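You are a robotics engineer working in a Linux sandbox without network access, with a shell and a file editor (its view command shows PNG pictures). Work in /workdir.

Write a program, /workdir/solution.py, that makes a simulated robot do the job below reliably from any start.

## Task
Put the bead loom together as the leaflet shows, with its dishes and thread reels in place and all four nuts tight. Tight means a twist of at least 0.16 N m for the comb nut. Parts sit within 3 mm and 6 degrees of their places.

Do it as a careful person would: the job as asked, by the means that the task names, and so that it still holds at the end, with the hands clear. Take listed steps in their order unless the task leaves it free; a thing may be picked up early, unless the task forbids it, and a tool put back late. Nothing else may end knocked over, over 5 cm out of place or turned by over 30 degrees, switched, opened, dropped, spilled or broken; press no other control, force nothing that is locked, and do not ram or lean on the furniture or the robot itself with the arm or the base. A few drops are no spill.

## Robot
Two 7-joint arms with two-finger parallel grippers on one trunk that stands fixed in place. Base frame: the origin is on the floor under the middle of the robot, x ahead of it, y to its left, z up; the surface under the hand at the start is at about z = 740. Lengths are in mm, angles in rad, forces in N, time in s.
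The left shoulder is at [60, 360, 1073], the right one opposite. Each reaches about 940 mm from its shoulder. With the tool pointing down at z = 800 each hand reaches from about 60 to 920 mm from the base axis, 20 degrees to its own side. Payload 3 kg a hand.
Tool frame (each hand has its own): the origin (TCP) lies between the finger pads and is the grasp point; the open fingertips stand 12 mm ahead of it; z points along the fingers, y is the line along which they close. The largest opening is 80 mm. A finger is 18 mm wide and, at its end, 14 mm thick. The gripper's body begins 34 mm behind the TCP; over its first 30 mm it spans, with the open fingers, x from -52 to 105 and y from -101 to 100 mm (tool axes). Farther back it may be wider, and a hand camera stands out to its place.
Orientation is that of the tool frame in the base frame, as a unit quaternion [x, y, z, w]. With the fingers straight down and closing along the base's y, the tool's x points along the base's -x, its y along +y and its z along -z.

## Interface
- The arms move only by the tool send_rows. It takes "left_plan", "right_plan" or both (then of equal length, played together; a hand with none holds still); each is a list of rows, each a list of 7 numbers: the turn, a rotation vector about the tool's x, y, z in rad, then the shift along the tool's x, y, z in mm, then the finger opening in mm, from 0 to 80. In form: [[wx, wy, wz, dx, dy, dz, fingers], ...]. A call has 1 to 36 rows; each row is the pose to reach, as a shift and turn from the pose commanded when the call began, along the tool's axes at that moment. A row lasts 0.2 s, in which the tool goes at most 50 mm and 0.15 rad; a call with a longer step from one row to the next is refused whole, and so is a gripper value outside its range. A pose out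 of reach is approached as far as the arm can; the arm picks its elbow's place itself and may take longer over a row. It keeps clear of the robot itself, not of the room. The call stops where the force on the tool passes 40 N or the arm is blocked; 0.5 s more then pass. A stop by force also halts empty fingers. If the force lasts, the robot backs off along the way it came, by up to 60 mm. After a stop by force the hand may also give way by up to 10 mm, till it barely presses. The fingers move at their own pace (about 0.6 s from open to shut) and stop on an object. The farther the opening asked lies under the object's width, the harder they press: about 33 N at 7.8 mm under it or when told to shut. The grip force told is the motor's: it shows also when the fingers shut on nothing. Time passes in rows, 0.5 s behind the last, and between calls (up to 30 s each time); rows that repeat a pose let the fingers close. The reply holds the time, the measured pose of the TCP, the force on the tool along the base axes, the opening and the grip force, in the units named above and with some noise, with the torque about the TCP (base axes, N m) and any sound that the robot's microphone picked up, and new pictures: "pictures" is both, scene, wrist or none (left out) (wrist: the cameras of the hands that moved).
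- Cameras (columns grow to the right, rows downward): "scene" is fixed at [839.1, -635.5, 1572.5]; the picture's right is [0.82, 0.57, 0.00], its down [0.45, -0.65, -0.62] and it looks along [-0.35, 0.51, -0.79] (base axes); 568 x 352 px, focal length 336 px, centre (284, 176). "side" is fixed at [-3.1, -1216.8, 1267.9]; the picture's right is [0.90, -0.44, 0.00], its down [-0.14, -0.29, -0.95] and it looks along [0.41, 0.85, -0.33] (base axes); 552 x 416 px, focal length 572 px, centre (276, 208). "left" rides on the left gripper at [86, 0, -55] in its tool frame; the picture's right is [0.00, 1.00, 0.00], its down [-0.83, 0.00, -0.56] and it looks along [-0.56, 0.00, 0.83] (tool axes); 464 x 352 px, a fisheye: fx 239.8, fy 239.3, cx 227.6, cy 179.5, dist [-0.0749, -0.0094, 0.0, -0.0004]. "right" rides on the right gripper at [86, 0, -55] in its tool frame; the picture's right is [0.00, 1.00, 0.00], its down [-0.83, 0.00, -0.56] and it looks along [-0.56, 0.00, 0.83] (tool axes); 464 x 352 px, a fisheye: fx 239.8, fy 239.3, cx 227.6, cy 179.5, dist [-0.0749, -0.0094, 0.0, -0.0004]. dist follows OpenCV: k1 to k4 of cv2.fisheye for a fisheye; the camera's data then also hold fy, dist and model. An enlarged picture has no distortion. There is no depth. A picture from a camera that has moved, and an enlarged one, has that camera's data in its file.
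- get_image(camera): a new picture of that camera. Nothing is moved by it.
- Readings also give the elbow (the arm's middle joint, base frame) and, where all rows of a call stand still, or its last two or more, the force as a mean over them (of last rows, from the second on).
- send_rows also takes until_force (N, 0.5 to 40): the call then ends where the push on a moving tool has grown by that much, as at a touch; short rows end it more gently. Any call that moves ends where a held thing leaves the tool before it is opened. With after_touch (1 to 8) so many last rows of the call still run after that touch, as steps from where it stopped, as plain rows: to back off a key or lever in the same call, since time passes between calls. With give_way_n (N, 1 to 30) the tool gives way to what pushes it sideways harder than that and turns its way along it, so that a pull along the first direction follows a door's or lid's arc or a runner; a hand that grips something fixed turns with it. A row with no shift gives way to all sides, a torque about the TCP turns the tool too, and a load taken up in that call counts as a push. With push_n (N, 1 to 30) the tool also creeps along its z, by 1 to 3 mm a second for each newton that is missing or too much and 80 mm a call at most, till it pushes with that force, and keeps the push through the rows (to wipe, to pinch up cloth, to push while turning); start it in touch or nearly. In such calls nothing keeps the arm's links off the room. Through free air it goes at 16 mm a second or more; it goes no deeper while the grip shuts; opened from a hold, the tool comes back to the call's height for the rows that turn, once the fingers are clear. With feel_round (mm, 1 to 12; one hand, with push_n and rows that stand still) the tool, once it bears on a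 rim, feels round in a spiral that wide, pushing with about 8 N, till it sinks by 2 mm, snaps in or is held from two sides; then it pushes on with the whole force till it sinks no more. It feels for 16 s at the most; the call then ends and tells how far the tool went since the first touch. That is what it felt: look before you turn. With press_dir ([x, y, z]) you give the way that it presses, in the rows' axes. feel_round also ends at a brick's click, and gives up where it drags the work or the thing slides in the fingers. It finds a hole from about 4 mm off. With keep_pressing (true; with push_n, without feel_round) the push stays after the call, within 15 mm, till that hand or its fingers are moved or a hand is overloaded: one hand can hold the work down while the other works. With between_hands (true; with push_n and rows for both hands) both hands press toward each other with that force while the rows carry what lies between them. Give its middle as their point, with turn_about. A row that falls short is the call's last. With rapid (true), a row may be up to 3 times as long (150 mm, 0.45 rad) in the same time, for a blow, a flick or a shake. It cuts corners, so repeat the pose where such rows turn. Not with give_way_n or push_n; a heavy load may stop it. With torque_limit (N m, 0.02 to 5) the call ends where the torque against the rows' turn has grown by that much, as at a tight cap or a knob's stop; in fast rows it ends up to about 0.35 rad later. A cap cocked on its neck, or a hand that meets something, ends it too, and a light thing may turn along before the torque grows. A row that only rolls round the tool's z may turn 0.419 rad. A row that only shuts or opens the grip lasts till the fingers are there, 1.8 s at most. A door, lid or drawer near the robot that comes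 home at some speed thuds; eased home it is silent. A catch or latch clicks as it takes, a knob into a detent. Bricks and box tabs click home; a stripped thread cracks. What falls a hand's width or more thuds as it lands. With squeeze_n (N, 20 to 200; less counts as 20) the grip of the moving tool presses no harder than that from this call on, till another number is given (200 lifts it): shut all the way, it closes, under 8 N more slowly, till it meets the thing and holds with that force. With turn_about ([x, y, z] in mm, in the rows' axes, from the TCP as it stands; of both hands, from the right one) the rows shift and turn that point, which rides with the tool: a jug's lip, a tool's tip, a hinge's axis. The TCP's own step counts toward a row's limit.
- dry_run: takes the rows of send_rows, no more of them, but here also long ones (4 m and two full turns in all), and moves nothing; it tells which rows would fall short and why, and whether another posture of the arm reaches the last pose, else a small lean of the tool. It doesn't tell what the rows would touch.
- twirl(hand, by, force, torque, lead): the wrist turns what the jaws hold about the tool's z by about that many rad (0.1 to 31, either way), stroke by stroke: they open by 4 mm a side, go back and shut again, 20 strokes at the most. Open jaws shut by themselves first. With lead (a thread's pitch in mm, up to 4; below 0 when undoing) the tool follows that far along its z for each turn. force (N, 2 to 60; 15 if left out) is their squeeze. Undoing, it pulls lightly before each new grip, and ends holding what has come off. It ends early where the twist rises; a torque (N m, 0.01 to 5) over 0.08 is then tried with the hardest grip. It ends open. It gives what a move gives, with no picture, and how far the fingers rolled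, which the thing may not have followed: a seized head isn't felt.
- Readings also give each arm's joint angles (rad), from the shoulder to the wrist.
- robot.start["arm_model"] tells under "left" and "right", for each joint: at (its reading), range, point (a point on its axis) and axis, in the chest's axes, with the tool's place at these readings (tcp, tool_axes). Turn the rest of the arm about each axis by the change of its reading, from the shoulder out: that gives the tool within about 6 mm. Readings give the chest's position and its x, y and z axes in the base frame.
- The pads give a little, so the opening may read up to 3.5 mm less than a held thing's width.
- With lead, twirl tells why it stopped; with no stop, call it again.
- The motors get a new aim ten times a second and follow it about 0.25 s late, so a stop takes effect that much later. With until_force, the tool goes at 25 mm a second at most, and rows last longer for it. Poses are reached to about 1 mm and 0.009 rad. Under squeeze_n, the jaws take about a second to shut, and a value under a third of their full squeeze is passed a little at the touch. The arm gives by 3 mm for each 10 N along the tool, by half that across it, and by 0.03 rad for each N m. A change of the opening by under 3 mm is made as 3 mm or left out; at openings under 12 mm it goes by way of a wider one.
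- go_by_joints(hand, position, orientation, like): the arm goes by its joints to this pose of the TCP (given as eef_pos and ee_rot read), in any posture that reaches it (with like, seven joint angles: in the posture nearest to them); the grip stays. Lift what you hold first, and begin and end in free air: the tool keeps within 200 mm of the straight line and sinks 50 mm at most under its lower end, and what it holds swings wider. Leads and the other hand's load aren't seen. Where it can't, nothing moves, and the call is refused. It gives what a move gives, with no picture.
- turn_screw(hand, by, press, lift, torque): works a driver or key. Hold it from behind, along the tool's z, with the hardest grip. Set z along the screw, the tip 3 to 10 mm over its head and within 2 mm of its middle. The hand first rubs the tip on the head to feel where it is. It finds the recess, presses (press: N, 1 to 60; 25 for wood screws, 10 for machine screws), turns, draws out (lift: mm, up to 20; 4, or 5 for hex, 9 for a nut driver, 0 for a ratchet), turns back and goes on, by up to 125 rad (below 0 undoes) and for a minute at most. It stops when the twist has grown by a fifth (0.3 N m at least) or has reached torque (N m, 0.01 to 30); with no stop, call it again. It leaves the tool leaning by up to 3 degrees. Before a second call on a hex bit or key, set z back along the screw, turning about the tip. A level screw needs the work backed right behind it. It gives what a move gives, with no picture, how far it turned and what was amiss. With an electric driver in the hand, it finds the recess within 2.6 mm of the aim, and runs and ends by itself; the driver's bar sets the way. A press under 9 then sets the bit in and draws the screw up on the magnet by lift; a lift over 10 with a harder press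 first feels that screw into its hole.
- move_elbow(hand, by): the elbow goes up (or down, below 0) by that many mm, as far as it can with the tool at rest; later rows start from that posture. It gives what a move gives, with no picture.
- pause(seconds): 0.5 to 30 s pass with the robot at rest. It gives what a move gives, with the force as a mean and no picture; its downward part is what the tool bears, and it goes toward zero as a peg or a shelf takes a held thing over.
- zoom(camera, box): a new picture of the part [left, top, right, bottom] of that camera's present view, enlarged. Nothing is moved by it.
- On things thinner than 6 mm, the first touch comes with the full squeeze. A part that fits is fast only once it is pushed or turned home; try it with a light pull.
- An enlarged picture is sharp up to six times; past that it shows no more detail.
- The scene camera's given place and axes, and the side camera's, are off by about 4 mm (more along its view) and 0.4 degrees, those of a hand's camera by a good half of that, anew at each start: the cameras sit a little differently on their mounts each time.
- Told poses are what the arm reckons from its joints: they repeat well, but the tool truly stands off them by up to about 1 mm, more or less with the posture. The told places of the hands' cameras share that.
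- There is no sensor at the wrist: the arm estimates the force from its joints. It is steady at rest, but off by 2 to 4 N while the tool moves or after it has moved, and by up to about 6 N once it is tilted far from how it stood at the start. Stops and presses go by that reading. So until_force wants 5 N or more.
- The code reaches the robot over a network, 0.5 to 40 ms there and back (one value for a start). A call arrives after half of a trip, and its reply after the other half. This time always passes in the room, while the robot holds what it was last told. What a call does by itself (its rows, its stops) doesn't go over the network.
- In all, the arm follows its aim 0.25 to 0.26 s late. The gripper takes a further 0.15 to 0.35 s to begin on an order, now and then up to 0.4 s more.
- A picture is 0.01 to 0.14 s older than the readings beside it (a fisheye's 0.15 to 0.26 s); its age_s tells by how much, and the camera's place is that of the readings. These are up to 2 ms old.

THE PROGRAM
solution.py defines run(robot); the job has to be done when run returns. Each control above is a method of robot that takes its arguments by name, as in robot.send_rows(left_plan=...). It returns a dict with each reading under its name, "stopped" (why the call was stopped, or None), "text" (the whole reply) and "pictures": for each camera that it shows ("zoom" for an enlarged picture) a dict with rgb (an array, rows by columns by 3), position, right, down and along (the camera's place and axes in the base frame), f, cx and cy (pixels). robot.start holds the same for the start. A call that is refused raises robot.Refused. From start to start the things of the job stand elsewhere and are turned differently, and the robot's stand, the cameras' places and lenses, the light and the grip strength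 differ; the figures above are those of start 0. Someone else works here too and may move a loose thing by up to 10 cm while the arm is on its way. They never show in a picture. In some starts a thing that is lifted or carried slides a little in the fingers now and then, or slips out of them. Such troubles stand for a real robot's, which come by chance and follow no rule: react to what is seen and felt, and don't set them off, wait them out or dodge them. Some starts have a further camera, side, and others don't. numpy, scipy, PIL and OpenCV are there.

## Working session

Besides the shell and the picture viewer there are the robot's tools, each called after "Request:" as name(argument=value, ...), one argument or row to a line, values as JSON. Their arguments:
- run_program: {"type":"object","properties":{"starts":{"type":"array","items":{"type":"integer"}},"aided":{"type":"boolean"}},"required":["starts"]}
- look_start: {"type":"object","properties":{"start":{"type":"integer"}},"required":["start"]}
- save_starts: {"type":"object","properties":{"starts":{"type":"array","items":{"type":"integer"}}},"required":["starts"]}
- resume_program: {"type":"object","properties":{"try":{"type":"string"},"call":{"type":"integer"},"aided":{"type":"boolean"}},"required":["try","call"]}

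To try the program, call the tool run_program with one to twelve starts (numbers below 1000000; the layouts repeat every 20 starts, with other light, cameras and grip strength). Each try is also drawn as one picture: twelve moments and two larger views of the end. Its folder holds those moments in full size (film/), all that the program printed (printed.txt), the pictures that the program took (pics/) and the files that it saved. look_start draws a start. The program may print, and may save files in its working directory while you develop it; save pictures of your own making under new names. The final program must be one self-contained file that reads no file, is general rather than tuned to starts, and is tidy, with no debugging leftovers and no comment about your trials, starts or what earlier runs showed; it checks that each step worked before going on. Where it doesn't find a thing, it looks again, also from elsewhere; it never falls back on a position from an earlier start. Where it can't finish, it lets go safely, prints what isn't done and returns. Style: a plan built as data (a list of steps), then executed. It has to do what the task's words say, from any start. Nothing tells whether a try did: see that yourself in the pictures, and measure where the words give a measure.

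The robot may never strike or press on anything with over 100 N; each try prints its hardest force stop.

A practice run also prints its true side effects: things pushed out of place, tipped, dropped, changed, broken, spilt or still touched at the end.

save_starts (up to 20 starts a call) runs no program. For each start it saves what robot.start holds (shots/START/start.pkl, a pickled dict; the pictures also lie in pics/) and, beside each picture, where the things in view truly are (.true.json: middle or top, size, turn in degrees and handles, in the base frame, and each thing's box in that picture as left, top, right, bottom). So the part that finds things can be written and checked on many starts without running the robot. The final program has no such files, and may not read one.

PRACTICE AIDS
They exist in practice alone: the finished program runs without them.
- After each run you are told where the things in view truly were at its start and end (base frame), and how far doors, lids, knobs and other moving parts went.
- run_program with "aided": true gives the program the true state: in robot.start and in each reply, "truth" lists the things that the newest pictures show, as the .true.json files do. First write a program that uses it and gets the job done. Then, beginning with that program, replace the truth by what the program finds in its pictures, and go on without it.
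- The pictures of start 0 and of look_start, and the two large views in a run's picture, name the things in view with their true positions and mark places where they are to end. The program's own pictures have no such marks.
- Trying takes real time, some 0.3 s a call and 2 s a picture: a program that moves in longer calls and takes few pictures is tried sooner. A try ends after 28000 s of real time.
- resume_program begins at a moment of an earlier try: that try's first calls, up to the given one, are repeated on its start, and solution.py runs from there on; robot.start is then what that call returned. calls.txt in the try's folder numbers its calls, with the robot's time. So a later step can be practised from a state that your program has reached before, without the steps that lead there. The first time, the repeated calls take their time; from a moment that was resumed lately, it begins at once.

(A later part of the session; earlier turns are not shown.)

```bash
cd /workdir/dev; (OMP_NUM_THREADS=1 nohup python t_plan.py $(seq 0 19) > /tmp/t_plan.txt 2>&1 &); cat src/30_vision* src/35_find*
```

```text
# -------------------------------------------------------------------- vision

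def camera_pose(picture):
    axes = np.array([picture["right"], picture["down"], picture["along"]], float).T
    return pose(picture["position"], Rotation.from_matrix(axes).as_matrix())


class View:
    """A picture, its camera's pose, and the (shape, pose) pairs that stand in its way."""

    def __init__(self, picture, camera=None, blockers=()):
        self.rgb, self.blockers = picture["rgb"], list(blockers)
        self.camera = camera_pose(picture) if camera is None else camera
        self.focal, self.centre = picture["f"], np.array([picture["cx"], picture["cy"]]) - 0.5
        self.fisheye = picture["dist"] if picture.get("model") == "fisheye" else None
        self.size = np.array(self.rgb.shape[1::-1])
        self.blurred = {}

    @property
    def eye(self):
        return self.camera[:3, 3]

    def pixels(self, local):
        if self.fisheye is None:
            return self.centre + self.focal * local[..., :2] / np.maximum(local[..., 2:], 1)
        off_axis = np.arctan2(norm(local[..., :2], axis=-1, keepdims=True), local[..., 2:])
        bent = off_axis * np.polyval([*self.fisheye[::-1], 1], np.minimum(off_axis, 1.3) ** 2)
        return self.centre + self.focal * bent * unit(local[..., :2])

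    def project(self, points):
        return self.pixels(apply(invert(self.camera), points))

    def inside(self, pixels):
        return ((pixels > 3) & (pixels < self.size - 4)).all(-1)

    def blocked(self, points, others=()):
        hidden = np.zeros(len(points), bool)
        for shape, frame in [*self.blockers, *others]:
            back = invert(frame)
            hidden |= shape.hides(apply(back, points), apply(back, self.eye))
        return hidden

    def smooth(self, level):
        """The picture blurred by 0.8 * 2 ** level pixels, on a scale that shade changes little."""
        if level not in self.blurred:
            blurred = cv2.GaussianBlur(self.rgb.astype(np.float32), (0, 0), 0.8 * 2 ** level)
            self.blurred[level] = 100 * np.log(blurred + 40)
        return self.blurred[level]

    def colours(self, points, image=None):
        pixels = self.project(points).astype(np.float32)
        return cv2.remap(self.rgb if image is None else image, pixels[..., 0], pixels[..., 1], cv2.INTER_LINEAR)

    def outline(self, shape, frame, others=()):
        """The shape's edges that this view shows when the shape is at `frame`."""
        points, tangents = shape.outline(apply(invert(frame), self.eye))
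        world = apply(frame, points)
        seen = self.inside(self.project(world))
        seen[seen] = ~self.blocked(world[seen], others)
        return points[seen], tangents[seen]

    def find_edges(self, local, tangents, reach):
        """Look across each expected edge (camera frame), up to `reach` mm, for the true one.

        Returns its pixels, its normals, the pixels per mm and how clear each edge is (0 to 1).
        """
        pixels = self.pixels(local)
        along = unit(self.pixels(local + 0.1 * tangents) - pixels)
        across = along[:, ::-1] * [-1, 1]
        scale = self.focal / local[:, 2]
        step = max(0.5, reach * scale.mean() / 14)
        level = int(np.clip(np.log2(step) + 0.7, 0, 3))
        offsets = np.arange(-16, 17) * step
        profile = 0
        for sideways in np.array([-2, -1, 0, 1, 2]) * 2 ** level:
            at = (pixels[:, None] + across[:, None] * offsets[:, None] + along[:, None] * sideways).astype(np.float32)
            profile += cv2.remap(self.smooth(level), at[..., 0], at[..., 1], cv2.INTER_LINEAR,
                                 borderMode=cv2.BORDER_REPLICATE) / 5
        slope = norm(profile[:, 2:] - profile[:, :-2], axis=2) * 2 ** level / (2 * step)
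        peaks = slope[:, 1:-1] * (slope[:, 1:-1] >= np.maximum(slope[:, 2:], slope[:, :-2]))
        nearness = np.exp(-0.5 * (offsets[2:-2] / (0.6 * max(reach * scale.mean(), 2.5))) ** 2)
        chosen = np.argmax(np.sqrt(np.minimum(peaks, 25)) * nearness, axis=1)
        before, top, after = (slope[np.arange(len(chosen)), chosen + i] for i in range(3))
        between = (after - before) / np.maximum(4 * top - 2 * (before + after), 1e-6)
        offset = offsets[chosen + 2] + step * np.clip(between, -0.5, 0.5)
        clarity = np.clip((peaks[np.arange(len(chosen)), chosen] - 1.2) / 2.8, 0, 1)
        return pixels + across * offset[:, None], across, scale, clarity

    def sharp_edges(self):
        """For each pixel on a sharp edge: its ray, scaled to fall by 1, and its doubled heading as a complex number."""
        gx, gy = (cv2.Sobel(self.smooth(0), cv2.CV_32F, i, 1 - i, scale=1.25) for i in (1, 0))
        v, u = np.nonzero(cv2.Canny(gx.astype(np.int16), gy.astype(np.int16), 40, 80, L2gradient=True))
        rays = np.c_[(np.c_[u, v] - self.centre) / self.focal, np.ones(len(u))] @ self.camera[:3, :3].T
        heading = ((gx[v, u] + 1j * gy[v, u]) ** 2).sum(1)
        return rays / np.maximum(-rays[:, 2:], 0.1), heading / (np.abs(heading) + 1e-6)

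    def edge_maps(self, scale, cell):
        """For each of 8 directions, how clear an edge of it lies near each cell of `cell` mm."""
        level = int(np.clip(np.log2(cell * scale / 2.5) + 0.5, 0, 3))
        gx, gy = (cv2.Sobel(self.smooth(level), cv2.CV_32F, i, 1 - i, scale=2 ** level / 8) for i in (1, 0))
        xx, yy, xy = (gx * gx).sum(2), (gy * gy).sum(2), (gx * gy).sum(2)
        clarity = np.clip((np.sqrt(xx + yy) - 1.2) / 6, 0, 1) ** 0.7
        heading = 0.5 * np.arctan2(2 * xy, xx - yy)
        wide = cv2.getStructuringElement(cv2.MORPH_ELLIPSE, (2 * int(0.7 * cell * scale) + 1,) * 2)
        maps = []
        for a in np.arange(8) * np.pi / 8:
            response = cv2.dilate((clarity * np.cos(heading - a) ** 12).astype(np.float32), wide)
            maps.append(cv2.GaussianBlur(response, (0, 0), 0.5 * cell * scale))
        return np.array(maps)


def adjust(sightings, values, spread, reaches):
    """Least-squares fit of parameters to the edges in pictures.

    A sighting is (view, shape, frame, others, placing); placing(parameters) is the shape's pose in the
    camera's frame, and frame is roughly its pose in the room, for telling what is hidden.  `spread`
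    says how far each parameter is likely to be from zero.  Returns the parameters and, for each
    sighting, how well each of its edge points is borne out (0 to 1).
    """
    values, trust = np.array(values, float), 1 / np.asarray(spread, float) ** 2
    outlines = [view.outline(shape, frame, others) for view, shape, frame, others, _ in sightings]
    used = [(s[0], s[4], *o) for s, o in zip(sightings, outlines) if len(o[0])]
    if not used:
        return values, [np.empty(0) for _ in sightings]

    def find(reach):
        frames = [placing(values) for _, placing, _, _ in used]
        return [view.find_edges(apply(frame, points), tangents @ frame[:3, :3].T, reach)
                for (view, _, points, tangents), frame in zip(used, frames)]

    def misses(trial, found):
        return np.concatenate([((view.pixels(apply(placing(trial), points)) - at) * across).sum(1) / scale
                               for (view, placing, points, _), (at, across, scale, _) in zip(used, found)])

    for reach in reaches:
        found = find(reach)
        grain = np.maximum(0.2, 0.7 / np.concatenate([f[2] for f in found]))
        clarity = np.concatenate([f[3] for f in found])
        miss = misses(values, found)
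        slopes = np.stack([(misses(values + 1e-4 * e, found) - miss) / 1e-4 for e in np.eye(len(values))], axis=1)
        change = np.zeros(len(values))
        for width in (0.8, 0.5, 0.3, 0.3):
            weight = clarity / (1 + ((miss + slopes @ change) / np.maximum(width * reach, grain)) ** 2) ** 2
            weight = weight / (2 * np.maximum(grain, 0.15 * reach)) ** 2
            change = -np.linalg.solve(slopes.T @ (slopes * weight[:, None]) + np.diag(trust),
                                      slopes.T @ (weight * miss) + trust * values)
        values += change
    found = find(0.8)
    grain = np.maximum(0.35, 0.9 / np.concatenate([f[2] for f in found]))
    support = np.concatenate([f[3] for f in found]) * np.exp(-0.5 * (misses(values, found) / grain) ** 2)
    return values, np.split(support, np.cumsum([len(o[0]) for o in outlines])[:-1])


@dataclass(eq=False)
class Fit:
    frame: np.ndarray
    support: np.ndarray

    @property
    def share(self):
        """The share of the expected edges that is really there."""
        return self.support.sum() / (len(self.support) + 6)

    @property
    def evidence(self):
        return (self.support - 0.4).sum() / np.sqrt(len(self.support) + 20)


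def refine(shape, frame, views, others=(), spread=(5, 5, 5, 0.2, 0.2, 0.2), reaches=(2.5, 1.5, 1, 0.6),
           axes=np.eye(3), riders=()):
    """Fit the shape's pose to the views.

    `spread` is the likely error along and about `axes`; `riders` are (shape, pose in its frame) pairs
    of things that are fixed to it.
    """
    def moved(change):
        return nudged(frame, np.r_[axes @ change[:3], axes @ change[3:]])

    change, pieces = np.zeros(6), [(shape, np.eye(4)), *riders]
    for some in filter(None, (reaches[:-2], reaches[-2:])):
        placed = [(piece, moved(change) @ at) for piece, at in pieces]
        sightings = [(view, *placed[i], [*others, *placed[:i], *placed[i + 1:]],
                      lambda c, back=invert(view.camera), at=at: back @ moved(c) @ at)
                     for view in views for i, (_, at) in enumerate(pieces)]
        change, support = adjust(sightings, change, spread, some)
    return Fit(moved(change), np.concatenate(support))


def best(fits):
    return max(fits, key=lambda fit: fit.evidence)


def search(shape, views, others, frames, shifts, keep=5, cell=1.2):
    """The most promising poses among `frames`, each moved by each of `shifts`."""
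    middle = np.mean([frame[:3, 3] for frame in frames], axis=0)
    setups = []
    for view in views:
        maps = view.edge_maps(view.focal / apply(invert(view.camera), middle)[2], cell)
        moves = (view.project(middle + shifts) - view.project(middle)).round().astype(int)
        pad = np.abs(moves).max() + 1
        maps = np.pad(maps, ((0, 0), (pad, pad), (pad, pad)), constant_values=0.3)
        setups.append((view, maps, pad, moves[:, 1] * maps.shape[2] + moves[:, 0]))
    ranked = []
    for frame in frames:
        total, count = np.zeros(len(shifts)), 20
        for view, maps, pad, moves in setups:
            points, tangents = view.outline(shape, frame, others)
            pixels = view.project(apply(frame, points))
            along = view.project(apply(frame, points + 0.1 * tangents)) - pixels
            heading = (np.arctan2(along[:, 0], -along[:, 1]) * 8 / np.pi).round().astype(int) % 8
            u, v = (pixels.round().astype(int) + pad).T
            cells = (heading * maps.shape[1] + v) * maps.shape[2] + u
            total += maps.ravel()[cells[:, None] + moves].sum(0) - 0.35 * len(cells)
            count += len(cells)
        ranked.append((total.max() / np.sqrt(count), shifted(frame, shifts[total.argmax()])))
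    ranked.sort(key=lambda entry: -entry[0])
    return [frame for _, frame in ranked[:keep]]

IMPOSSIBLE = 10


def tints(rgb):
    """Masks of the colours that matter here, for an array of pixels."""
    r, g, b = np.moveaxis(rgb.astype(np.float32) + 6, -1, 0)
    return {"blue": (b > 1.3 * r) & (b > 1.05 * g),
            "wood": (r > 1.22 * b) & (r > 1.05 * g) & (r < 1.5 * g) & (b > 0.55 * g),
            "yellow": (g > 1.8 * b) & (r > 0.95 * g) & (r < 1.55 * g),
            "green": (g > 1.35 * r) & (g > 1.2 * b)}


def find_tray(views, cell=4.0):
    """The tray's pose to about a centimetre, from its blue mat and wooden board, and how well they match."""
    xs, ys = np.arange(-100, 1300, cell), np.arange(-900, 900, cell)
    shown = {}
    for tint, height in (("blue", MAT), ("wood", BOARD_TOP)):
        points = grid(xs, ys, [TABLE_Z + height]).reshape(len(xs), len(ys), 3)
        seen = sum(view.inside(view.project(points)) for view in views)
        shown[tint] = (sum(tints(view.colours(points))[tint] for view in views) / np.maximum(seen, 1)).astype(np.float32)
    reach = span(460, cell)
    found = (-np.inf, None)
    for yaw in span(0.6, 0.02):
        x, y, _ = (grid(reach, reach, [0]) @ turn(Z * yaw)).T.reshape(3, len(reach), len(reach))
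        off_mat = np.maximum(np.abs(x - np.mean(TRAY_X)) - np.ptp(TRAY_X) / 2, np.abs(y) - TRAY_Y[1])
        off_board = np.maximum(np.abs(x) - BOARD_X[1], np.abs(y) - BOARD_Y[1])
        regions = {"blue": ((off_mat < 0) & (off_board > 0), (off_mat > 0) & (off_mat < 40) | (off_board < 0)),
                   "wood": (off_board < 0, (off_board > 0) & (off_board < 20))}
        match = sum(cv2.matchTemplate(shown[tint], (on / on.sum() - off / off.sum()).astype(np.float32), cv2.TM_CCORR)
                    for tint, (on, off) in regions.items()) / 2
        i, j = np.unravel_index(match.argmax(), match.shape)
        if match[i, j] > found[0]:
            found = match[i, j], pose((xs[i] + reach[-1], ys[j] + reach[-1], TABLE_Z), turn(Z * yaw))
    return found[::-1]



def squared(kind, frame):
    """The same pose with a round part's y axis level, or along the base's y if it stands upright."""
    if not kind.round:
        return frame
    y = unit(np.cross(Z, frame[:3, 2]) + 0.005 * Y)
    x = unit(np.cross(y, frame[:3, 2]))
    return pose(frame[:3, 3], np.c_[x, np.cross(frame[:3, 2], x), frame[:3, 2]])


def levelled(kind, fit, views, others):
    """The fit with the part lying squarely on one of its rests, if the pictures agree with that."""
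    frame = squared(kind, fit.frame)
    up = max(kind.rests @ frame[:3, :3].T, key=lambda axis: axis[2])
    if angle(up, Z) < rad(30):
        frame = pose(frame[:3, 3], swing(up, Z) @ frame[:3, :3])
        level = best(refine(kind.shape, shifted(frame, Z * dz), views, others, (3, 3, 3, 0.001, 0.001, 0.05))
                     for dz in (0, -3, 3))
        if level.evidence > fit.evidence - 0.4:
            fit = level
    return Fit(squared(kind, fit.frame), fit.support)


def awkwardness(shape, frame, relief):
    """How unlikely it is that a part lies like this: 0 if it is borne by something and not sunk into it."""
    points = apply(frame, shape.skin)
    floating = (points[:, 2] - relief.under(points, 2)).min()
    if floating > 4 or (points[:, 2] < relief.under(points) - 4).mean() > 0.4:
        return IMPOSSIBLE
    sunk = (relief.under(points, -4) - points[:, 2]).max()
    return np.clip(0.5 * (max(floating, sunk) - 1), 0, 1.2)


def coil_ripple(frame, views, others):
    """How clearly the views show the turns of a comb's coil; below zero they show a plain face in its place."""
    score = 0
    for view, (y, z) in itertools.product(views, ((0, 11.5), (-2.5, 9), (2.5, 9))):
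        points = apply(frame, grid(span(19, 0.5), [y], [z]))
        seen = view.inside(view.project(points)) & ~view.blocked(points, [(COMB_BAR, frame), *others])
        if seen.mean() > 0.7:
            shade = view.colours(points[None], view.smooth(0))[0].mean(1)
            score += np.clip(np.median(np.abs(shade[3:] - shade[:-3])[seen[3:]]) - 2.5, -2.5, 5)
    return score


def right_way_round(kind, frame, views, others):
    """The pose, turned over if the part is a comb and its coil shows on the other side."""
    if kind is WARP_COMB and coil_ripple(frame @ OVER, views, others) > coil_ripple(frame, views, others) + 2:
        return frame @ OVER
    return frame


def pinned(shape, fit, views, others):
    """Whether the fit gets clearly worse whichever way it is shifted, unlike one that clings to long straight edges."""
    return all(refine(shape, fit.frame @ pose(4 * s * axis), views, others, [1e-3] * 6, (0.6,)).share < fit.share - 0.05
               for axis in (X, Y, Z) for s in SIDES)


def fit_near(kind, views, others, spot, floors, hints):
    """The best pose of such a part, however it lies, near the spot and on ground between the two `floors`.

    `hints` are poses that it is likely to have.
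    """
    def likeliest():
        return max(fits, key=lambda fit: fit.evidence - awkwardness(shape, fit.frame, relief) + 0.4 * (fit in hinted))

    def centred(attitudes, place=None):
        place = apply(likeliest().frame, shape.middle) if place is None else place
        return [pose(place - axes @ shape.middle, axes) for axes in attitudes]

    def comb_through(frames, step, sideways, rises, keep=4):
        shifts = grid(span(sideways * step, step), span(sideways * step, step), rises)
        fits.extend(refine(shape, frame, views, others, reaches=(2 * step, 3, 2, 1.5, 1, 0.6))
                    for frame in search(shape, views, others, frames, shifts, keep, step))

    shape, cell, relief = kind.shape, max(2.4, kind.shape.radius / 15), Relief(others)
    hinted = [refine(shape, frame, views, others) for frame in hints]
    fits = list(hinted)
    for floor in np.arange(floors[1], floors[0] - 1, -44):
        frames = [shifted(frame, Z * (floor - apply(frame, shape.corners)[:, 2].min())) for frame in centred(kind.attitudes, spot)]
        comb_through(frames, cell, 9, np.arange(4, -min(floor - floors[0], 40) - 1, -4))
    comb_through(centred(kind.attitudes), cell / 2, 4, span(4, 2))
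    if not kind.round and 0.45 < likeliest().share < 0.78:
        comb_through(centred(PROPPED_UP), cell, 7, span(20, 4), 8)
    fits += [refine(shape, likeliest().frame @ pose(Z * rise) @ OVER, views, others) for rise in (0, 4)]
    fit = levelled(kind, likeliest(), views, others)
    credible = awkwardness(shape, fit.frame, relief) < IMPOSSIBLE and pinned(shape, fit, views, others)
    return Fit(right_way_round(kind, fit.frame, views, others), fit.support * credible)


def tint_of(shape, frame, views, others):
    """The colour, green or yellow, that the views show on the shape at `frame`; or None."""
    points = apply(frame, shape.skin)
    masks = tints(np.vstack([view.colours(points[None])[0][~view.blocked(points, [(shape, frame), *others])] for view in views]))
    return next((tint for tint in ("green", "yellow") if masks[tint].sum() > 0.04 * len(masks[tint])), None)


def identify(kinds, views, others, spot, floors, guess):
    """The part of one of these kinds that the views show near the spot, if any, and its fit."""
    fits = {shape: fit_near(kind, views, others, spot, floors, [guess.frame] if guess and guess.kind.shape is shape else [])
            for shape, kind in {kind.shape: kind for kind in kinds}.items()}
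    fit = best(fits.values())
    for kind in kinds:
        if fits[kind.shape] is fit and (not kind.tint or kind.tint == tint_of(kind.shape, fit.frame, views, others)):
            return Part(kind, fit.frame), fit
    return None, Fit(fit.frame, np.empty(0))
```

```bash
cd /workdir/dev; cat src/40_arm* src/50_room*
```

```text
# ---------------------------------------------------------------------- arms

HOME_JOINTS = np.array([0.1, -0.35, 0, 1.9, 0, np.pi - 1.55, 0.1])  # elbow up, hand high and out of the other's way


class Setback(Exception):
    """A step went wrong in a way that another attempt may mend."""


@dataclass
class Load:
    """A part in the fingers: its pose in the tool frame, the opening it was gripped at and where it came from."""

    kind: Kind
    frame: np.ndarray
    width: float
    origin: np.ndarray
    jams: int = 0


class Arm:
    """One arm: its readings, its moves, its camera and a model of its joints."""

    def __init__(self, robot, name):
        self.robot, self.name, self.side = robot, name, 1 if name == "left" else -1
        model = robot.start["arm_model"][name]
        chest = pose(robot.start["chest position"], np.array(robot.start["chest axes"]).T)
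        self.pivots, self.axes = apply(chest, model["point"]), unit(np.array(model["axis"]) @ chest[:3, :3].T)
        self.rest_tool = chest @ pose(model["tcp"], Rotation.from_matrix(np.array(model["tool_axes"]).T).as_matrix())
        self.rest_joints, self.limits = np.array(model["at"]), np.array(model["range"])
        self.lens = robot.start["pictures"][name]
        self.mount = CAMERA
        self.read(robot.start)
        self.aim, self.grip = self.tool, 80.0  # what was last commanded
        self.load = None  # what the fingers hold
        self.parked = False

    def read(self, reply):
        name = self.name
        self.tool = pose(reply[name + "_eef_pos"], Rotation.from_quat(reply[name + "_ee_rot"]).as_matrix())
        self.joints, self.force = np.array(reply[name + "_joint angles"]), np.array(reply[name + "_force"])
        self.opening = reply[name + "_gripper_width"]
        return reply

    # ---- kinematics

    def forward(self, joints):
        """The tool's pose, the joints' pivots and their axes."""
        moved, pivots, axes = np.eye(4), [], []
        for pivot, axis, change in zip(self.pivots, self.axes, joints - self.rest_joints):
            pivots.append(apply(moved, pivot))
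            axes.append(moved[:3, :3] @ axis)
            spin = turn(axis * change)
            moved = moved @ pose(pivot - spin @ pivot, spin)
        return moved @ self.rest_tool, np.array(pivots), np.array(axes)

    def follow(self, joints, goal):
        """The joints nearest to `joints` that reach `goal` with room to spare, or None."""
        for _ in range(8):
            tool, pivots, axes = self.forward(joints)
            error = np.r_[(goal[:3, 3] - tool[:3, 3]) / 400, turn_vector(goal[:3, :3] @ tool[:3, :3].T)]
            if norm(error) < 0.004:
                spare = np.minimum(joints - self.limits[:, 0], self.limits[:, 1] - joints)
                return joints if spare.min() > 0.1 and joints[3] > 0.62 else None
            slopes = np.vstack([np.cross(axes, tool[:3, 3] - pivots).T / 400, axes.T])
            joints = joints + slopes.T @ np.linalg.solve(slopes @ slopes.T + 1e-3 * np.eye(6), error)
        return None

    def strain(self, tools):
        """A cost for each of many tool poses that grows towards the ends of the arm's reach and the wrist's turn."""
        away = tools[..., :3, 3] - WRIST * tools[..., :3, 2] - self.pivots[0]
        twist = np.arctan2(-tools[..., 0, 1], tools[..., 1, 1]) - np.arctan2(away[..., 1], away[..., 0])
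        twist = np.arccos(np.cos(twist + self.side * np.pi / 4)) / 2.7
        stretch = np.abs(norm(away, axis=-1) - 560) / 230
        return np.where((stretch < 1) & (twist < 1), 0.5 * stretch ** 4 + 0.4 * twist ** 4 + 0.05 * twist, np.inf)

    def link_skin(self, joints):
        """Points round the wrist and the forearm."""
        tool, pivots, _ = self.forward(joints)
        middles = np.array([apply(tool, -WRIST * Z), *np.linspace(pivots[5], pivots[3], 6)])
        return (middles[:, None] + LINK_SKIN).reshape(-1, 3)

    def heading(self, frame):
        """The tool's lean (a turn vector) and its turn about the vertical, within the wrist's range."""
        lean = swing(-Z, frame[:3, 2])
        flat = lean.T @ frame[:3, :3] @ DOWN
        away = frame[:3, 3] - self.pivots[0]
        middle = np.arctan2(away[1], away[0]) - self.side * np.pi / 4
        return turn_vector(lean), middle + (np.arctan2(flat[1, 0], flat[0, 0]) - middle + np.pi) % (2 * np.pi) - np.pi

    def line(self, start, goal, step, turn_step=0.13):
        """Poses on the straight way from start to goal; the wrist turns the way its stops allow."""
        (lean0, yaw0), (lean1, yaw1) = self.heading(start), self.heading(goal)
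        if norm(turn_vector(invert(start) @ goal)) < 0.2:
            yaw1 = yaw0 + (yaw1 - yaw0 + np.pi) % (2 * np.pi) - np.pi
        way = goal[:3, 3] - start[:3, 3]
        count = max(1, int(np.ceil(max(norm(way) / step, (norm(lean1 - lean0) + abs(yaw1 - yaw0)) / turn_step))))
        return [pose(start[:3, 3] + way * t, turn(lean0 + (lean1 - lean0) * t) @ turn(Z * (yaw0 + (yaw1 - yaw0) * t)) @ DOWN)
                for t in np.arange(1, count + 1) / count]

    # ---- moves

    def plan(self, frames, grips):
        """Rows for these poses; their turn vectors run on smoothly past half a turn."""
        rows, last = [], np.zeros(3)
        for frame, grip in zip(frames, grips):
            step = invert(self.aim) @ frame
            short = turn_vector(step)
            last = min(short, short - 2 * np.pi * unit(short), key=lambda vector: norm(vector - last))
            rows.append([*map(float, last), *map(float, step[:3, 3]), float(grip)])
        return {self.name + "_plan": rows}

    def reaches(self, corners):
        """Whether the robot itself finds the way through these poses in reach."""
        frames = [f for a, b in zip([self.aim] + corners, corners) for f in self.line(a, b, 400, 0.8)]
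        return "fall short" not in self.robot.dry_run(**self.plan(frames, [self.grip] * len(frames)))["text"]

    def send(self, frames, grips=None, **options):
        """Play poses as rows.  Returns why the arm stopped early, or None."""
        grips = grips or [self.grip] * len(frames)
        for first in range(0, len(frames), 36):
            some = frames[first:first + 36]
            reply = self.read(self.robot.send_rows(**self.plan(some, grips[first:]), **options))
            self.grip = grips[first + len(some) - 1]
            astray = norm(self.tool[:3, 3] - some[-1][:3, 3]) > 2.5 or norm(turn_vector(invert(self.tool) @ some[-1])) > 0.02
            self.aim = self.tool if reply["stopped"] or astray else some[-1]
            if reply["stopped"]:
                return reply["stopped"]
            if first + 36 < len(frames) and norm(self.tool[:3, 3] - some[-1][:3, 3]) > 10:
                return "it fell short"
        return None

    def tour(self, corners, opening=None):
        """Go up, across and down through free air; the fingers take their opening on the way across."""
        frames, grips = [], []
        for leg, (a, b) in enumerate(zip([self.aim] + corners, corners)):
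            if leg == 1 and opening is not None:
                self.grip = float(opening)
            if leg == 1 or not np.allclose(a, b):
                rows = self.line(a, b, 45 if leg == 1 else 30) + [b]
                frames, grips = frames + rows, grips + [self.grip] * len(rows)
        self.arrive(self.send(frames + frames[-1:], grips + grips[-1:]), corners[-1])

    def move(self, goal, step=20):
        """A short straight move through free air."""
        self.arrive(self.send(self.line(self.aim, goal, step) + [goal]), goal)

    def arrive(self, stopped, goal):
        if stopped or norm(self.tool[:3, 3] - goal[:3, 3]) > 10:
            raise Setback(f"the {self.name} arm did not get where it should: {stopped}")

    def trim(self, goal):
        """Work off the error that the joints' friction leaves."""
        for _ in range(4):
            error = np.r_[goal[:3, 3] - self.tool[:3, 3], turn_vector(goal[:3, :3] @ self.tool[:3, :3].T)]
            if norm(error[:2]) < 0.35 and abs(error[2]) < 0.7 and norm(error[3:]) < 0.006:
                break
            self.move(nudged(self.aim, 0.7 * error))

    def feel(self, goal, force, step=1.5):
        """Go slowly towards the goal.  Returns whether something pushed back on the way."""
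        return self.send(self.line(self.aim, goal, step) + [goal], until_force=force) is not None

    def lift_elbow(self):
        """Bring the elbow back up if the moves so far have swung it out to one side."""
        shoulder, elbow, wrist = self.forward(self.joints)[1][[0, 3, 5]]
        if abs((elbow - shoulder) @ unit(np.cross(wrist - shoulder, Z))) > 60:
            self.read(self.robot.move_elbow(hand=self.name, by=250))

    def go_home(self):
        """From high in free air, go by the joints into the posture of rest."""
        home = self.forward(HOME_JOINTS)[0]
        reply = self.read(self.robot.go_by_joints(
            hand=self.name, position=home[:3, 3].tolist(), like=HOME_JOINTS.tolist(),
            orientation=Rotation.from_matrix(home[:3, :3]).as_quat().tolist()))
        self.aim = self.tool
        self.arrive(reply["stopped"], home)

    def set_grip(self, opening):
        self.grip = float(np.clip(opening, 0, 80))
        self.send([self.aim])

    def wait(self, seconds):
        self.read(self.robot.pause(seconds=seconds))

    def holds(self):
        """Whether the fingers are still shut on their load, if only on a thinner piece of it."""
        return self.load is not None and self.opening > 2

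    def slipped(self):
        """Whether the piece of the load that was gripped has left the fingers."""
        return self.opening < self.load.width - 5

    # ---- camera

    def hand(self):
        """The palm and the fingers as (shape, pose) pairs."""
        return [(PALM, self.tool)] + [(FINGER, self.tool @ frame) for frame in finger_frames(self.opening)]

    def look(self, points):
        """An enlarged picture that takes in these points."""
        self.wait(0.5)
        whole = View(self.lens, self.tool @ self.mount)
        pixels = whole.project(points)
        low = np.clip(pixels.min(0), 0, whole.size - 40).astype(int)
        high = np.clip(pixels.max(0), low + 40, whole.size).astype(int)
        picture = self.robot.zoom(camera=self.name, box=[*map(int, low), *map(int, high)])["pictures"]["zoom"]
        self.tool = pose(self.tool[:3, 3], camera_pose(picture)[:3, :3] @ CAMERA[:3, :3].T)
        held = [(self.load.kind.shape, self.tool @ self.load.frame)] if self.load else []
        view = View(picture, self.tool @ self.mount, self.hand() + held)
        view.tool, view.opening = self.tool, self.opening
        return view

# ---------------------------------------------------------------------- room

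class Relief:
    """The height of all that stands on the table, for telling what a hand would meet."""

    CELL, ORIGIN, SIZE = 2.0, np.array([-300, -1000]), np.array([850, 1000])

    def __init__(self, things):
        self.height, self.widened = np.full(self.SIZE, TABLE_Z, np.float32), {}
        for shape, frame in things:
            for solid, faces in zip(shape.solids, shape.faces):
                cells = self.cells(apply(frame, solid))
                window = tuple(slice(low, high + 1) for low, high in zip(cells.min(0), cells.max(0)))
                places = np.moveaxis(np.mgrid[window], 0, -1) * self.CELL + self.ORIGIN
                normals = faces[:, :3] @ frame[:3, :3].T
                level = np.abs(normals[:, 2]) < 0.05
                room = normals @ frame[:3, 3] - faces[:, 3] - places @ normals[:, :2].T
                room[..., level] += 0.7 - normals[level, 2] * apply(frame, solid)[:, 2].mean()
                bounds = room[..., ~level] / normals[~level, 2]
                top, bottom = bounds[..., normals[~level, 2] > 0].min(-1), bounds[..., normals[~level, 2] < 0].max(-1)
                within = (room[..., level] > 0).all(-1) & (top > bottom)
                self.height[window] = np.maximum(self.height[window], np.where(within, top, 0))

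    def cells(self, points):
        return np.clip(((points[..., :2] - self.ORIGIN) / self.CELL).round().astype(int), 0, self.SIZE - 1)

    def under(self, points, margin=0):
        """The greatest height within `margin`, sideways, of each point; for a margin below zero, the least."""
        if margin not in self.widened:
            disc = cv2.getStructuringElement(cv2.MORPH_ELLIPSE, (2 * int(abs(margin) / self.CELL) + 1,) * 2)
            self.widened[margin] = (cv2.dilate if margin > 0 else cv2.erode)(self.height, disc)
        cells = self.cells(points)
        return self.widened[margin][cells[..., 0], cells[..., 1]]

    def gap(self, frames, points, margin):
        """For each frame, how far the points that it carries stay above things."""
        placed = points @ frames[:, :3, :3].transpose(0, 2, 1) + frames[:, None, :3, 3]
        return (placed[..., 2] - self.under(placed, margin)).min(1)

    def spare(self, tools, opening, margin, load=None):
        """For each tool pose, the height that the hand and its load have to spare; below zero they do not fit."""
        points = [apply(frame, FINGER.skin) for frame in finger_frames(opening)]
        if load:
            points.append(apply(load.frame, load.kind.shape.skin))
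        return np.minimum(self.gap(tools, np.vstack(points), margin) - 1, self.gap(tools, HAND_SKIN, margin + 2) - 3)

    def hides(self, points, eyes, margin=0):
        """Which points have something between them and the eyes (one eye, or one for each point)."""
        rays = eyes - points
        rays = rays / np.maximum(rays[..., 2:], 1)
        hidden = np.zeros(rays.shape[:-1], bool)
        for height in np.r_[2:40:4, 40:130:8]:
            samples = points + height * rays
            hidden |= samples[..., 2] < self.under(samples, margin)
        return hidden


class Room:
    """What is known of the workplace: the arms, the tray, the board, the leaflet and the parts not in a hand."""

    def __init__(self, robot):
        self.robot, self.arms = robot, [Arm(robot, name) for name in ("left", "right")]
        self.tray = self.board = self.leaflet = None
        self.parts = []
        self.failed = []  # tool poses at which something went wrong, each with the cost of trying it again

    def bounds(self):
        return [(SURROUNDINGS, self.tray)] + [(BACKDROP, self.tray)] * (self.leaflet is None)

    def fixtures(self):
        return [(TRAY, self.tray), (BOARD, self.board)] + [(LEAFLET, self.leaflet)] * (self.leaflet is not None)

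    def things(self, without=None, near=None):
        """(shape, pose) pairs of what stands on the table, or of what stands near a place."""
        things = self.fixtures() + [(part.kind.shape, part.frame) for part in self.parts if part is not without]
        return [(shape, frame) for shape, frame in things if near is None or norm(frame[:3, 3] - near) < shape.radius + 110]

    def loose(self):
        """(shape, pose) pairs of the parts that are not built onto the board."""
        return [(part.kind.shape, part.frame) for part in self.parts if not part.seated]

    def relief(self, without=None):
        return Relief(self.bounds() + self.things(without))

    def ground(self):
        """The relief of the bare tray and board."""
        return Relief(self.fixtures()[:2])

    def move_board(self, frame):
        """Take this as the board's pose; what is built on it goes along."""
        for part in self.parts:
            if part.seated:
                part.frame = frame @ invert(self.board) @ part.frame
        self.board = frame

    def arms_for(self, place):
        """The arms, the better placed one first."""
        return sorted(self.arms, key=lambda arm: arm.strain(pose(place, DOWN)) + norm(arm.pivots[0] - place) / 1000)


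# -------------------------------------------------------------------- travel

def raised(frame, level):
    return shifted(frame, Z * max(0, level - frame[2, 3]))


def cramped(arm, relief, joints):
    """Whether the wrist or the forearm comes too near to something in this posture."""
    points = arm.link_skin(joints)
    return (points[:, 2] < relief.under(points, 14)).any()


def route(arm, relief, start, joints, goal, opening, load):
    """The lowest safe way up, across and down: its corners and the joints at its end, or None."""
    for level in np.arange(min(start[2, 3], goal[2, 3]), TABLE_Z + 500, 12):
        corners = [start, raised(start, level), raised(goal, level), goal]
        across = np.array(corners[1:2] + arm.line(*corners[1:3], 14, 0.12))
        if relief.spare(across, opening, 10, load).min() > 8:
            break
    else:
        return None
    for frame in (f for a, b in zip(corners, corners[1:]) for f in arm.line(a, b, 60, 0.25)):
        joints = arm.follow(joints, frame)
        if joints is None or cramped(arm, relief, joints):
            return None
    return corners[1:], joints


def travel(room, arm, goal, relief, opening=None):
    """Take the hand to `goal`, clear of everything.  Returns False, with nothing moved, if there is no way."""
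    opening = arm.opening if opening is None else opening
    for other in room.arms:
        if other is not arm and not other.parked:
            park(room, other)
    arm.lift_elbow()
    if cramped(arm, relief, arm.joints):
        park(room, arm)
    way = route(arm, relief, arm.aim, arm.joints, goal, opening, arm.load)
    if not way or not arm.reaches(way[0]):
        return False
    arm.parked = False
    arm.tour(way[0], None if arm.load else opening)
    return True


def park(room, arm):
    """Take the hand up high, by a way that keeps the elbow off the wall, and from there home."""
    relief, high = room.relief(), TABLE_Z + 420
    arm.lift_elbow()
    stops = [pose((520, y * arm.side, high), DOWN) for y in (300, 200, 100, 0)]
    ways = (route(arm, relief, arm.aim, arm.joints, stop, arm.opening, arm.load) for stop in stops)
    way = next((way for way in ways if way and arm.reaches(way[0])), None)
    arm.tour(way[0] if way else [raised(arm.aim, high - 60)])
    arm.go_home()
    arm.parked = True


def vantage(point, yaw, slant, distance, lean):
    """The tool pose whose camera sees `point` from this far, `slant` off the vertical, with the wrist leaning away."""
    eye = point + distance * turn(Z * yaw) @ [-np.sin(slant), 0, np.cos(slant)]
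    axes = turn(Z * yaw) @ turn(Y * lean) @ DOWN
    return pose(eye - axes @ CAMERA[:3, 3], axes)


def around(place, reach):
    """Points that span a flattened ball round the place."""
    return place + reach * np.vstack([ring(1, 0, corners=8), [0.6 * Z, -0.6 * Z]])


def go_and_look(room, arm, points, yaw, slant, distance, opening=80):
    """A picture of the points from the free and open viewpoint that is nearest to the one asked for."""
    relief, middle = room.relief(), (points.min(0) + points.max(0)) / 2
    options = grid(span(np.pi, np.pi / 6)[1:], [0, 0.25, 0.5], [0, 30, 70, 120, 190], [0, 0.35][:1 + (slant < 0.4)])
    tools = np.array([vantage(middle, yaw + a, slant + (0.2 - slant) * b, distance + c, d) for a, b, c, d in options])
    opening = arm.opening if arm.load else opening
    eyes = (tools @ CAMERA)[:, None, :3, 3]
    lifted = np.c_[points[:, :2], np.maximum(points[:, 2], relief.under(points))]
    cost = np.abs(options) @ [0.3, 2 * slant, 0.012, 2] + 4 * relief.hides(lifted, eyes).mean(1)
    cost[(relief.spare(tools, opening, 10, arm.load) < 8) | np.isinf(arm.strain(tools))] = np.inf
    for i in np.argsort(cost)[:min(60, np.isfinite(cost).sum())]:
        if travel(room, arm, tools[i], relief, opening):
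            return arm.look(points)
    raise Setback(f"the {arm.name} camera finds no viewpoint")
```

```bash
cd /workdir/dev; cat src/60_survey* src/70_choose*
```

```text
# ------------------------------------------------------------ looking around

CLEAR_FIT = 0.6  # the share of a part's edges that must be seen to believe in it
TILES = [(x, y * s) for s in SIDES for x, y in ((-125, 125), (-125, 375), (100, 375), (100, 125))]


def place_tray(room):
    """Find the tray in the fixed cameras' and the hands' pictures."""
    pictures = room.robot.start["pictures"]
    for arm in room.arms + [None]:
        frame, match = find_tray([View(picture) for picture in pictures.values()])
        if match > 0.2:
            return frame
        if arm:
            arm.go_home()
            pictures = {name: room.robot.get_image(camera=name)["pictures"][name] for name in pictures}
    raise Setback("the tray is not to be seen")


def sight_board(room, arm):
    """The board's pose as seen from above; it may be some centimetres from where it was thought to be."""
    for yaw, reach, spin in ((0, 40, 0.12), (-arm.side, 100, 0.3)):
        view = go_and_look(room, arm, apply(room.board, box((-100, 100), (-200, 200), (BOARD_TOP,))), yaw, 0.3, 340)
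        frames = [nudged(room.board, [x, y, 0, 0, 0, a]) for x, y, a in grid(span(reach, 20), span(reach, 20), span(spin, 0.015))]
        fit = best(refine(BOARD, frame, [view], room.things()[2:], (8, 8, 5, 0.005, 0.005, 0.05), (5, 4, 3, 2, 1))
                   for frame in search(BOARD, [view], (), frames, grid(span(10, 2), span(10, 2), [0]), 4, 2))
        if fit.share > 0.5:
            return on_table(fit.frame)
    raise Setback("the board is not to be seen")


def on_table(frame):
    return pose((*frame[:2, 3], TABLE_Z), swing(frame[:3, 2], Z) @ frame[:3, :3])


def calibrate(room, arm):
    """Find how the camera really sits on the hand, from the board seen from all round and from the fingers.

    Returns the board's pose.
    """
    patch = apply(room.board, box((-66, 66), (5 * arm.side, 165 * arm.side), (BOARD_TOP,)))
    views = [go_and_look(room, arm, patch, -yaw * arm.side, slant, 190, 24)
             for yaw, slant in ((0, 0.2), (0, 0.7), (1.57, 0.5), (3, 0.3))]
    fingers = arm.look(apply(arm.tool, box((-14, 14), (-32, 32), (-12, 16))))
    values, spread = np.zeros(12), [3, 3, 3, 0.005, 0.005, 0.005, 8, 8, 1, 0.002, 0.002, 0.03]
    for reaches in ((8, 6, 4), (3, 2, 1.5), (1, 0.6, 0.6)):
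        for view in views + [fingers]:
            view.camera = view.tool @ nudged(CAMERA, values[:6])
        sightings = [(view, BOARD, nudged(room.board, values[6:]), room.loose(),
                      lambda v, tool=view.tool: invert(tool @ nudged(CAMERA, v[:6])) @ nudged(room.board, v[6:]))
                     for view in views]
        sightings += [(fingers, FINGER, fingers.tool @ at, (), lambda v, at=at: invert(nudged(CAMERA, v[:6])) @ at)
                      for at in finger_frames(fingers.opening) if reaches[0] < 2]
        values, support = adjust(sightings, values, spread, reaches)
    if np.concatenate(support).mean() < CLEAR_FIT:
        raise Setback(f"the {arm.name} camera's pictures of the board do not agree")
    arm.mount = nudged(CAMERA, values[:6])
    return on_table(nudged(room.board, values[6:]))


def find_leaflet(room, views):
    """The leaflet's pose from pictures that show its lower edge, or None."""
    def fitted(frames):
        return best(refine(LEAFLET, frame, views, (), (10, 10, 1, 0.005, 0.005, 0.05), (5, 3, 2, 1)) for frame in frames)

    frames = [room.tray @ pose((x, y, 0), turn(Z * a)) for x, y, a in grid(140 + span(40, 20), span(80, 20), span(0.24, 0.03))]
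    rough = fitted(search(LEAFLET, views, (), frames, grid(span(10, 2.5), span(10, 2.5), [0]), 6, 2.5))
    fit = fitted(shifted(rough.frame, by) for by in grid(span(8, 8), span(9, 9), [0]))
    return on_table(fit.frame) if fit.share > 0.45 else None


def likeliest_spot(room, views, ruled_out, cell=4):
    """Where the views show the most edges, of all headings, that no known thing accounts for; or None."""
    full, bare = room.relief(), room.ground()
    bins = [room.tray[i, 3] + span(reach, cell) for i, reach in enumerate((320, 600))]
    disc = cv2.getStructuringElement(cv2.MORPH_ELLIPSE, (11, 11)).astype(np.float32)
    heights, heat = TABLE_Z + np.arange(270, -3, -2), 0
    for view in views:
        rays, heading = view.sharp_edges()
        path = view.eye + rays[:, None] * (view.eye[2] - heights)[:, None]
        hits = path[np.arange(len(rays)), np.argmax(path[..., 2] <= full.under(path, 4), axis=1)]
        odd = (full.under(hits, 4) < bare.under(hits, -8) + 2) & (apply(invert(room.tray), hits)[:, 0] > TABLE_FRONT + 3)
        for place, reach in ruled_out:
            odd &= norm(hits[:, :2] - place[:2], axis=1) > reach
        lengths = odd * norm(hits - view.eye, axis=1) / view.focal
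        sums = (np.histogram2d(*(hits - 10 * rays)[:, :2].T, bins, weights=lengths * w)[0] for w in (1, heading.real, heading.imag))
        total, cosine, sine = (cv2.GaussianBlur(cv2.filter2D(s, -1, disc), (0, 0), 2) for s in sums)
        heat = np.maximum(heat, total - np.hypot(cosine, sine))
    i, j = np.unravel_index(heat.argmax(), heat.shape)
    return np.array([bins[0][i] + cell / 2, bins[1][j] + cell / 2, TABLE_Z]) if heat[i, j] > 12 else None


def inspect(room, kinds, spot, aloft, guess=None):
    """Look at the spot closely.  Returns the part of one of these kinds that lies there, or None.

    The part is sought on the ground and, with `aloft`, also on top of what stands there.
    """
    reach, ground = 20 + max(1.3 * kind.shape.radius for kind in kinds), room.ground()
    floors = [ground.under(spot, -24) - 4, min(ground.under(spot, 24), TABLE_Z + BOARD_TOP)]
    if aloft:
        floors[1] = max(floors[1], min(Relief(room.things()).under(spot, int(reach) - 20), TABLE_Z + 115))
    spot = np.r_[spot[:2], ground.under(spot) + 12]
    points = np.vstack([around(spot, reach), around(np.r_[spot[:2], max(spot[2], floors[1])], reach)])
    for arm in room.arms_for(spot):
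        try:
            views = [go_and_look(room, arm, points, 0, slant, 100 + reach) for slant in (0.15, 0.8)]
            part, fit = identify(kinds, views, room.things(near=spot), spot, floors, guess)
            if 0.5 < fit.share < 0.72:
                spot = apply(fit.frame, part.kind.shape.middle)
                views.append(go_and_look(room, arm, around(spot, reach - 15), -1.57 * arm.side, 0.7, 100 + reach))
                part, fit = identify(kinds, views, room.things(near=spot), spot, floors, part)
            return part if fit.share > CLEAR_FIT else None
        except Setback:
            continue
    return None


def look_down(room, places, yaw):
    """A picture from high above each of these places, where an arm gets there."""
    views = []
    for place in places:
        for arm in room.arms_for(place):
            try:
                views.append(go_and_look(room, arm, place + box((-130, 130), (-130, 130), (0,)), yaw * arm.side, 0.25, 340))
                break
            except Setback:
                continue
    return views


def look_for(room, kinds, last=None):
    """Find a part of each of these kinds: where the `last` was seen, round about, then all over the table."""
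    wanted, tiles = list(kinds), [apply(room.tray, (x, y, 0)) for x, y in TILES]
    hollows = [(place, 30) for place in apply(room.board, RECESSES)]
    hollows += [(place, 20) for place in [*apply(room.board, MORTISES), *apply(room.tray, RACK_SLOTS)]]
    rounds = [(tiles, 0, hollows), (tiles, -1.57, hollows), (tiles, 0.6, [])]

    def try_spot(spot, guess=None):
        part = inspect(room, wanted, spot, len(kinds) == 1, guess)
        if part:
            room.parts.append(part)
            wanted.remove(part.kind)
        return part

    if last:
        place = apply(last.frame, last.kind.shape.middle)
        try_spot(place, last)
        rounds.insert(0, ([np.r_[place[:2], TABLE_Z]], 0, hollows))
    for places, yaw, ruled_out in rounds:
        if not wanted and room.leaflet is not None:
            break
        views, misses = look_down(room, places, yaw), []
        if room.leaflet is None:
            room.leaflet = find_leaflet(room, views)
        while wanted and len(misses) < 2 + len(places) // 2:
            spot = likeliest_spot(room, views, ruled_out + misses)
            if spot is None:
                break
            if not try_spot(spot):
                misses.append((spot, 25))

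# ---------------------------------------------------------- choosing a grasp

HOVER = 50  # how far above a grasp the hand stops for a last look
PLAYS = (12, 8, 5)  # how much wider than a part the fingers open, by the room there is


def effort(room, relief, tools, width):
    """What each tool pose costs for leaning and for lack of room; infinite where the open hand does not fit."""
    lean, roll = np.arccos(np.clip(-tools[..., 2, 2], -1, 1)), np.abs(tools[..., 2, 1])
    cost = np.where((lean < 1.07) & (roll < 0.25), lean ** 2 + 4 * roll, np.inf)
    for margin, play, penalty in ((2, PLAYS[-1], np.inf), (4, PLAYS[1], 0.6), (8, PLAYS[0], 0.3), (14, PLAYS[0], 0.15)):
        left = np.isfinite(cost)
        spare = relief.spare(tools[left], width + play, margin)
        cost[left] += np.where(spare < 0, penalty, np.clip(0.1 - 0.05 * spare, 0, 1))
    for failed, penalty in room.failed:
        cost[alike(tools, failed)] += penalty
    return cost


def opening_at(relief, tool, width):
    """How far the fingers can open round a part of this width."""
    return width + next((play for play in PLAYS if relief.spare(tool[None], width + play, 4)[0] > 0), PLAYS[-1])


def alike(tools, tool):
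    """Which of the tool poses are much the same as this one."""
    turned_alike = (tools[..., :3, :3] * tool[:3, :3]).sum((-1, -2)) > 1 + 2 * np.cos(0.2)
    return turned_alike & (norm(tools[..., :3, 3] - tool[:3, 3], axis=-1) < 25)


def options(room, relief, frames, grips, width):
    """Tool poses for each grip (rows) on a part at each of `frames` (columns), and what they cost."""
    tools = frames[None] @ grips[:, None]
    return tools, effort(room, relief, tools, width)


def seat_options(room, kind, seat, relief, grips, width):
    return options(room, relief, room.board @ seat @ kind.twins, grips, width)


def rest_options(room, kind, rest, relief, grips, width):
    """The options for setting a part down on the mat so that it comes to lie with its axis `rest` upwards."""
    def standing(tip):
        axes = swing(rest, Z) @ turn(closing * tip)
        low, high = (corners @ axes.T).min(0), (corners @ axes.T).max(0)
        return pose(-np.r_[(low + high)[:2] / 2, low[2]], axes)

    closing, corners = grips[0, :3, 1], kind.shape.corners
    spots = free_spots(room, relief) if abs(closing @ rest) < 0.2 else []
    places = np.reshape([pose(spot) @ spin for spot, _ in spots for spin in SPINS[::2]], (-1, 4, 4))
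    prices = np.repeat([price for _, price in spots], len(SPINS[::2])) + outlook(room, kind, rest, relief, places @ standing(0))
    heights = corners @ rest - (corners @ rest).min()
    foot = np.ptp(corners[heights < 1] @ np.cross(closing, rest)) / 2
    steady, tips = min(rad(25), 0.6 * np.arctan2(foot, heights.max() / 2)), np.linspace(-1, 1, 7)
    tools, cost = options(room, relief, np.vstack([places @ standing(steady * tip) for tip in tips]), grips, width)
    return tools, cost + np.add.outer(1.5 * tips ** 2, prices).ravel()


def outlook(room, kind, rest, relief, frames):
    """For a part left at each of `frames`, the least cost of taking it again to turn it onto a better rest."""
    better = np.array(kind.rests[:max(1, [axis is rest for axis in kind.rests].index(True))])
    cost = np.full(len(frames), 3.0)
    for grips in kind.grips:
        useful = grips.frames[(grips.frames[:, :3, 2] @ better.T < -0.6).any(1)]
        cost = np.minimum(cost, options(room, relief, frames, useful, grips.width)[1].min(0, initial=np.inf))
    return np.where(relief.gap(frames, kind.shape.skin, 12) > -2, cost, np.inf)


def free_spots(room, relief, count=3):
    """Level, empty places on the mat, the most central and roomy first, each with its cost."""
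    spots = apply(room.tray, grid(np.arange(-170, 0, 10), span(330, 10), [MAT]))
    cost = norm(spots - apply(room.tray, (-135, 0, MAT)), axis=1) / 400
    cost += sum(0.2 * (relief.under(spots, reach) > spots[:, 2] + 3) for reach in (40, 50, 64))
    cost[relief.under(spots, 30) - relief.under(spots, -30) > 3] = np.inf
    chosen = []
    while len(chosen) < count and np.isfinite(cost.min()):
        chosen.append((spots[cost.argmin()], cost.min()))
        cost[norm(spots - chosen[-1][0], axis=1) < 60] = np.inf
    return chosen


def cheapest(arm, relief, price, ends, width):
    """The grip that costs least over all `ends` (each from options) and that the arm can get to at each.

    Returns the cost, the grip's number and the column chosen at each end; or None.
    """
    costs = [cost + arm.strain(tools) for tools, cost in ends]
    for _ in range(40):
        total = price + sum(cost.min(1, initial=np.inf) for cost in costs)
        if np.isinf(total.min(initial=np.inf)):
            break
        row = total.argmin()
        columns = [cost[row].argmin() for cost in costs]
        start, joints = arm.aim, arm.joints
        for (tools, _), cost, column in zip(ends, costs, columns):
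            way = route(arm, relief, start, joints, tools[row, column], width + PLAYS[0], None)
            if not way:
                cost[alike(tools, tools[row, column])] = np.inf
                break
            start, joints = tools[row, column], way[1]
        else:
            return total[row], row, columns
    return None


@dataclass
class Grasp:
    """A way to take a part: by which arm, which twin of the part's pose, and the tool's pose in that frame."""

    cost: float
    arm: Arm
    part: Part
    twin: np.ndarray
    grip: np.ndarray
    width: float


def choose_grasp(room, parts, goal_options):
    """The best grasp of any of the parts that also serves at a goal; goal_options gives the options there."""
    found = []
    for part in parts:
        kind, relief = part.kind, room.relief(without=part)
        for grips in kind.grips:
            tools, cost = options(room, relief, part.frame @ kind.twins, grips.frames, grips.width)
            rows = np.isfinite(cost).any(1)
            if not rows.any():
                continue
            ends = [(tools[rows], cost[rows]), goal_options(relief, grips.frames[rows], grips.width)]
            for arm in room.arms:
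                choice = cheapest(arm, relief, grips.costs[rows], ends, grips.width)
                if choice:
                    total, row, (column, end) = choice
                    total += norm(ends[1][0][row, end, :3, 3] - part.frame[:3, 3]) / 500
                    found.append(Grasp(total, arm, part, kind.twins[column], grips.frames[rows][row], grips.width))
    return min(found, key=lambda grasp: grasp.cost, default=None)


def crowding(room, part):
    """The loose parts that keep the hand from this one, the nearest first."""
    def graspable(things):
        relief, frames = Relief(room.bounds() + things), part.frame @ part.kind.twins
        return any(np.isfinite(options(room, relief, frames, grips.frames, grips.width)[1]).any() for grips in part.kind.grips)

    def distance(other):
        return norm(apply(other.frame, other.kind.shape.skin) - apply(part.frame, part.kind.shape.middle), axis=1).min()

    built = room.fixtures() + [(other.kind.shape, other.frame) for other in room.parts if other.seated]
    if graspable(room.things(without=part)) or not graspable(built):
        return []
    return sorted((other for other in room.parts if not other.seated and other is not part and distance(other) < 110), key=distance)


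def choose_goal(arm, relief, goal_options, grip, width):
    """The best tool pose among the goal's options for a part that is held by this grip, and its cost; or None."""
    tools, cost = goal_options(relief, grip[None], width)
    choice = cheapest(arm, relief, np.zeros(1), [(tools, cost)], width)
    return choice and (tools[0, choice[2][0]], choice[0])
```

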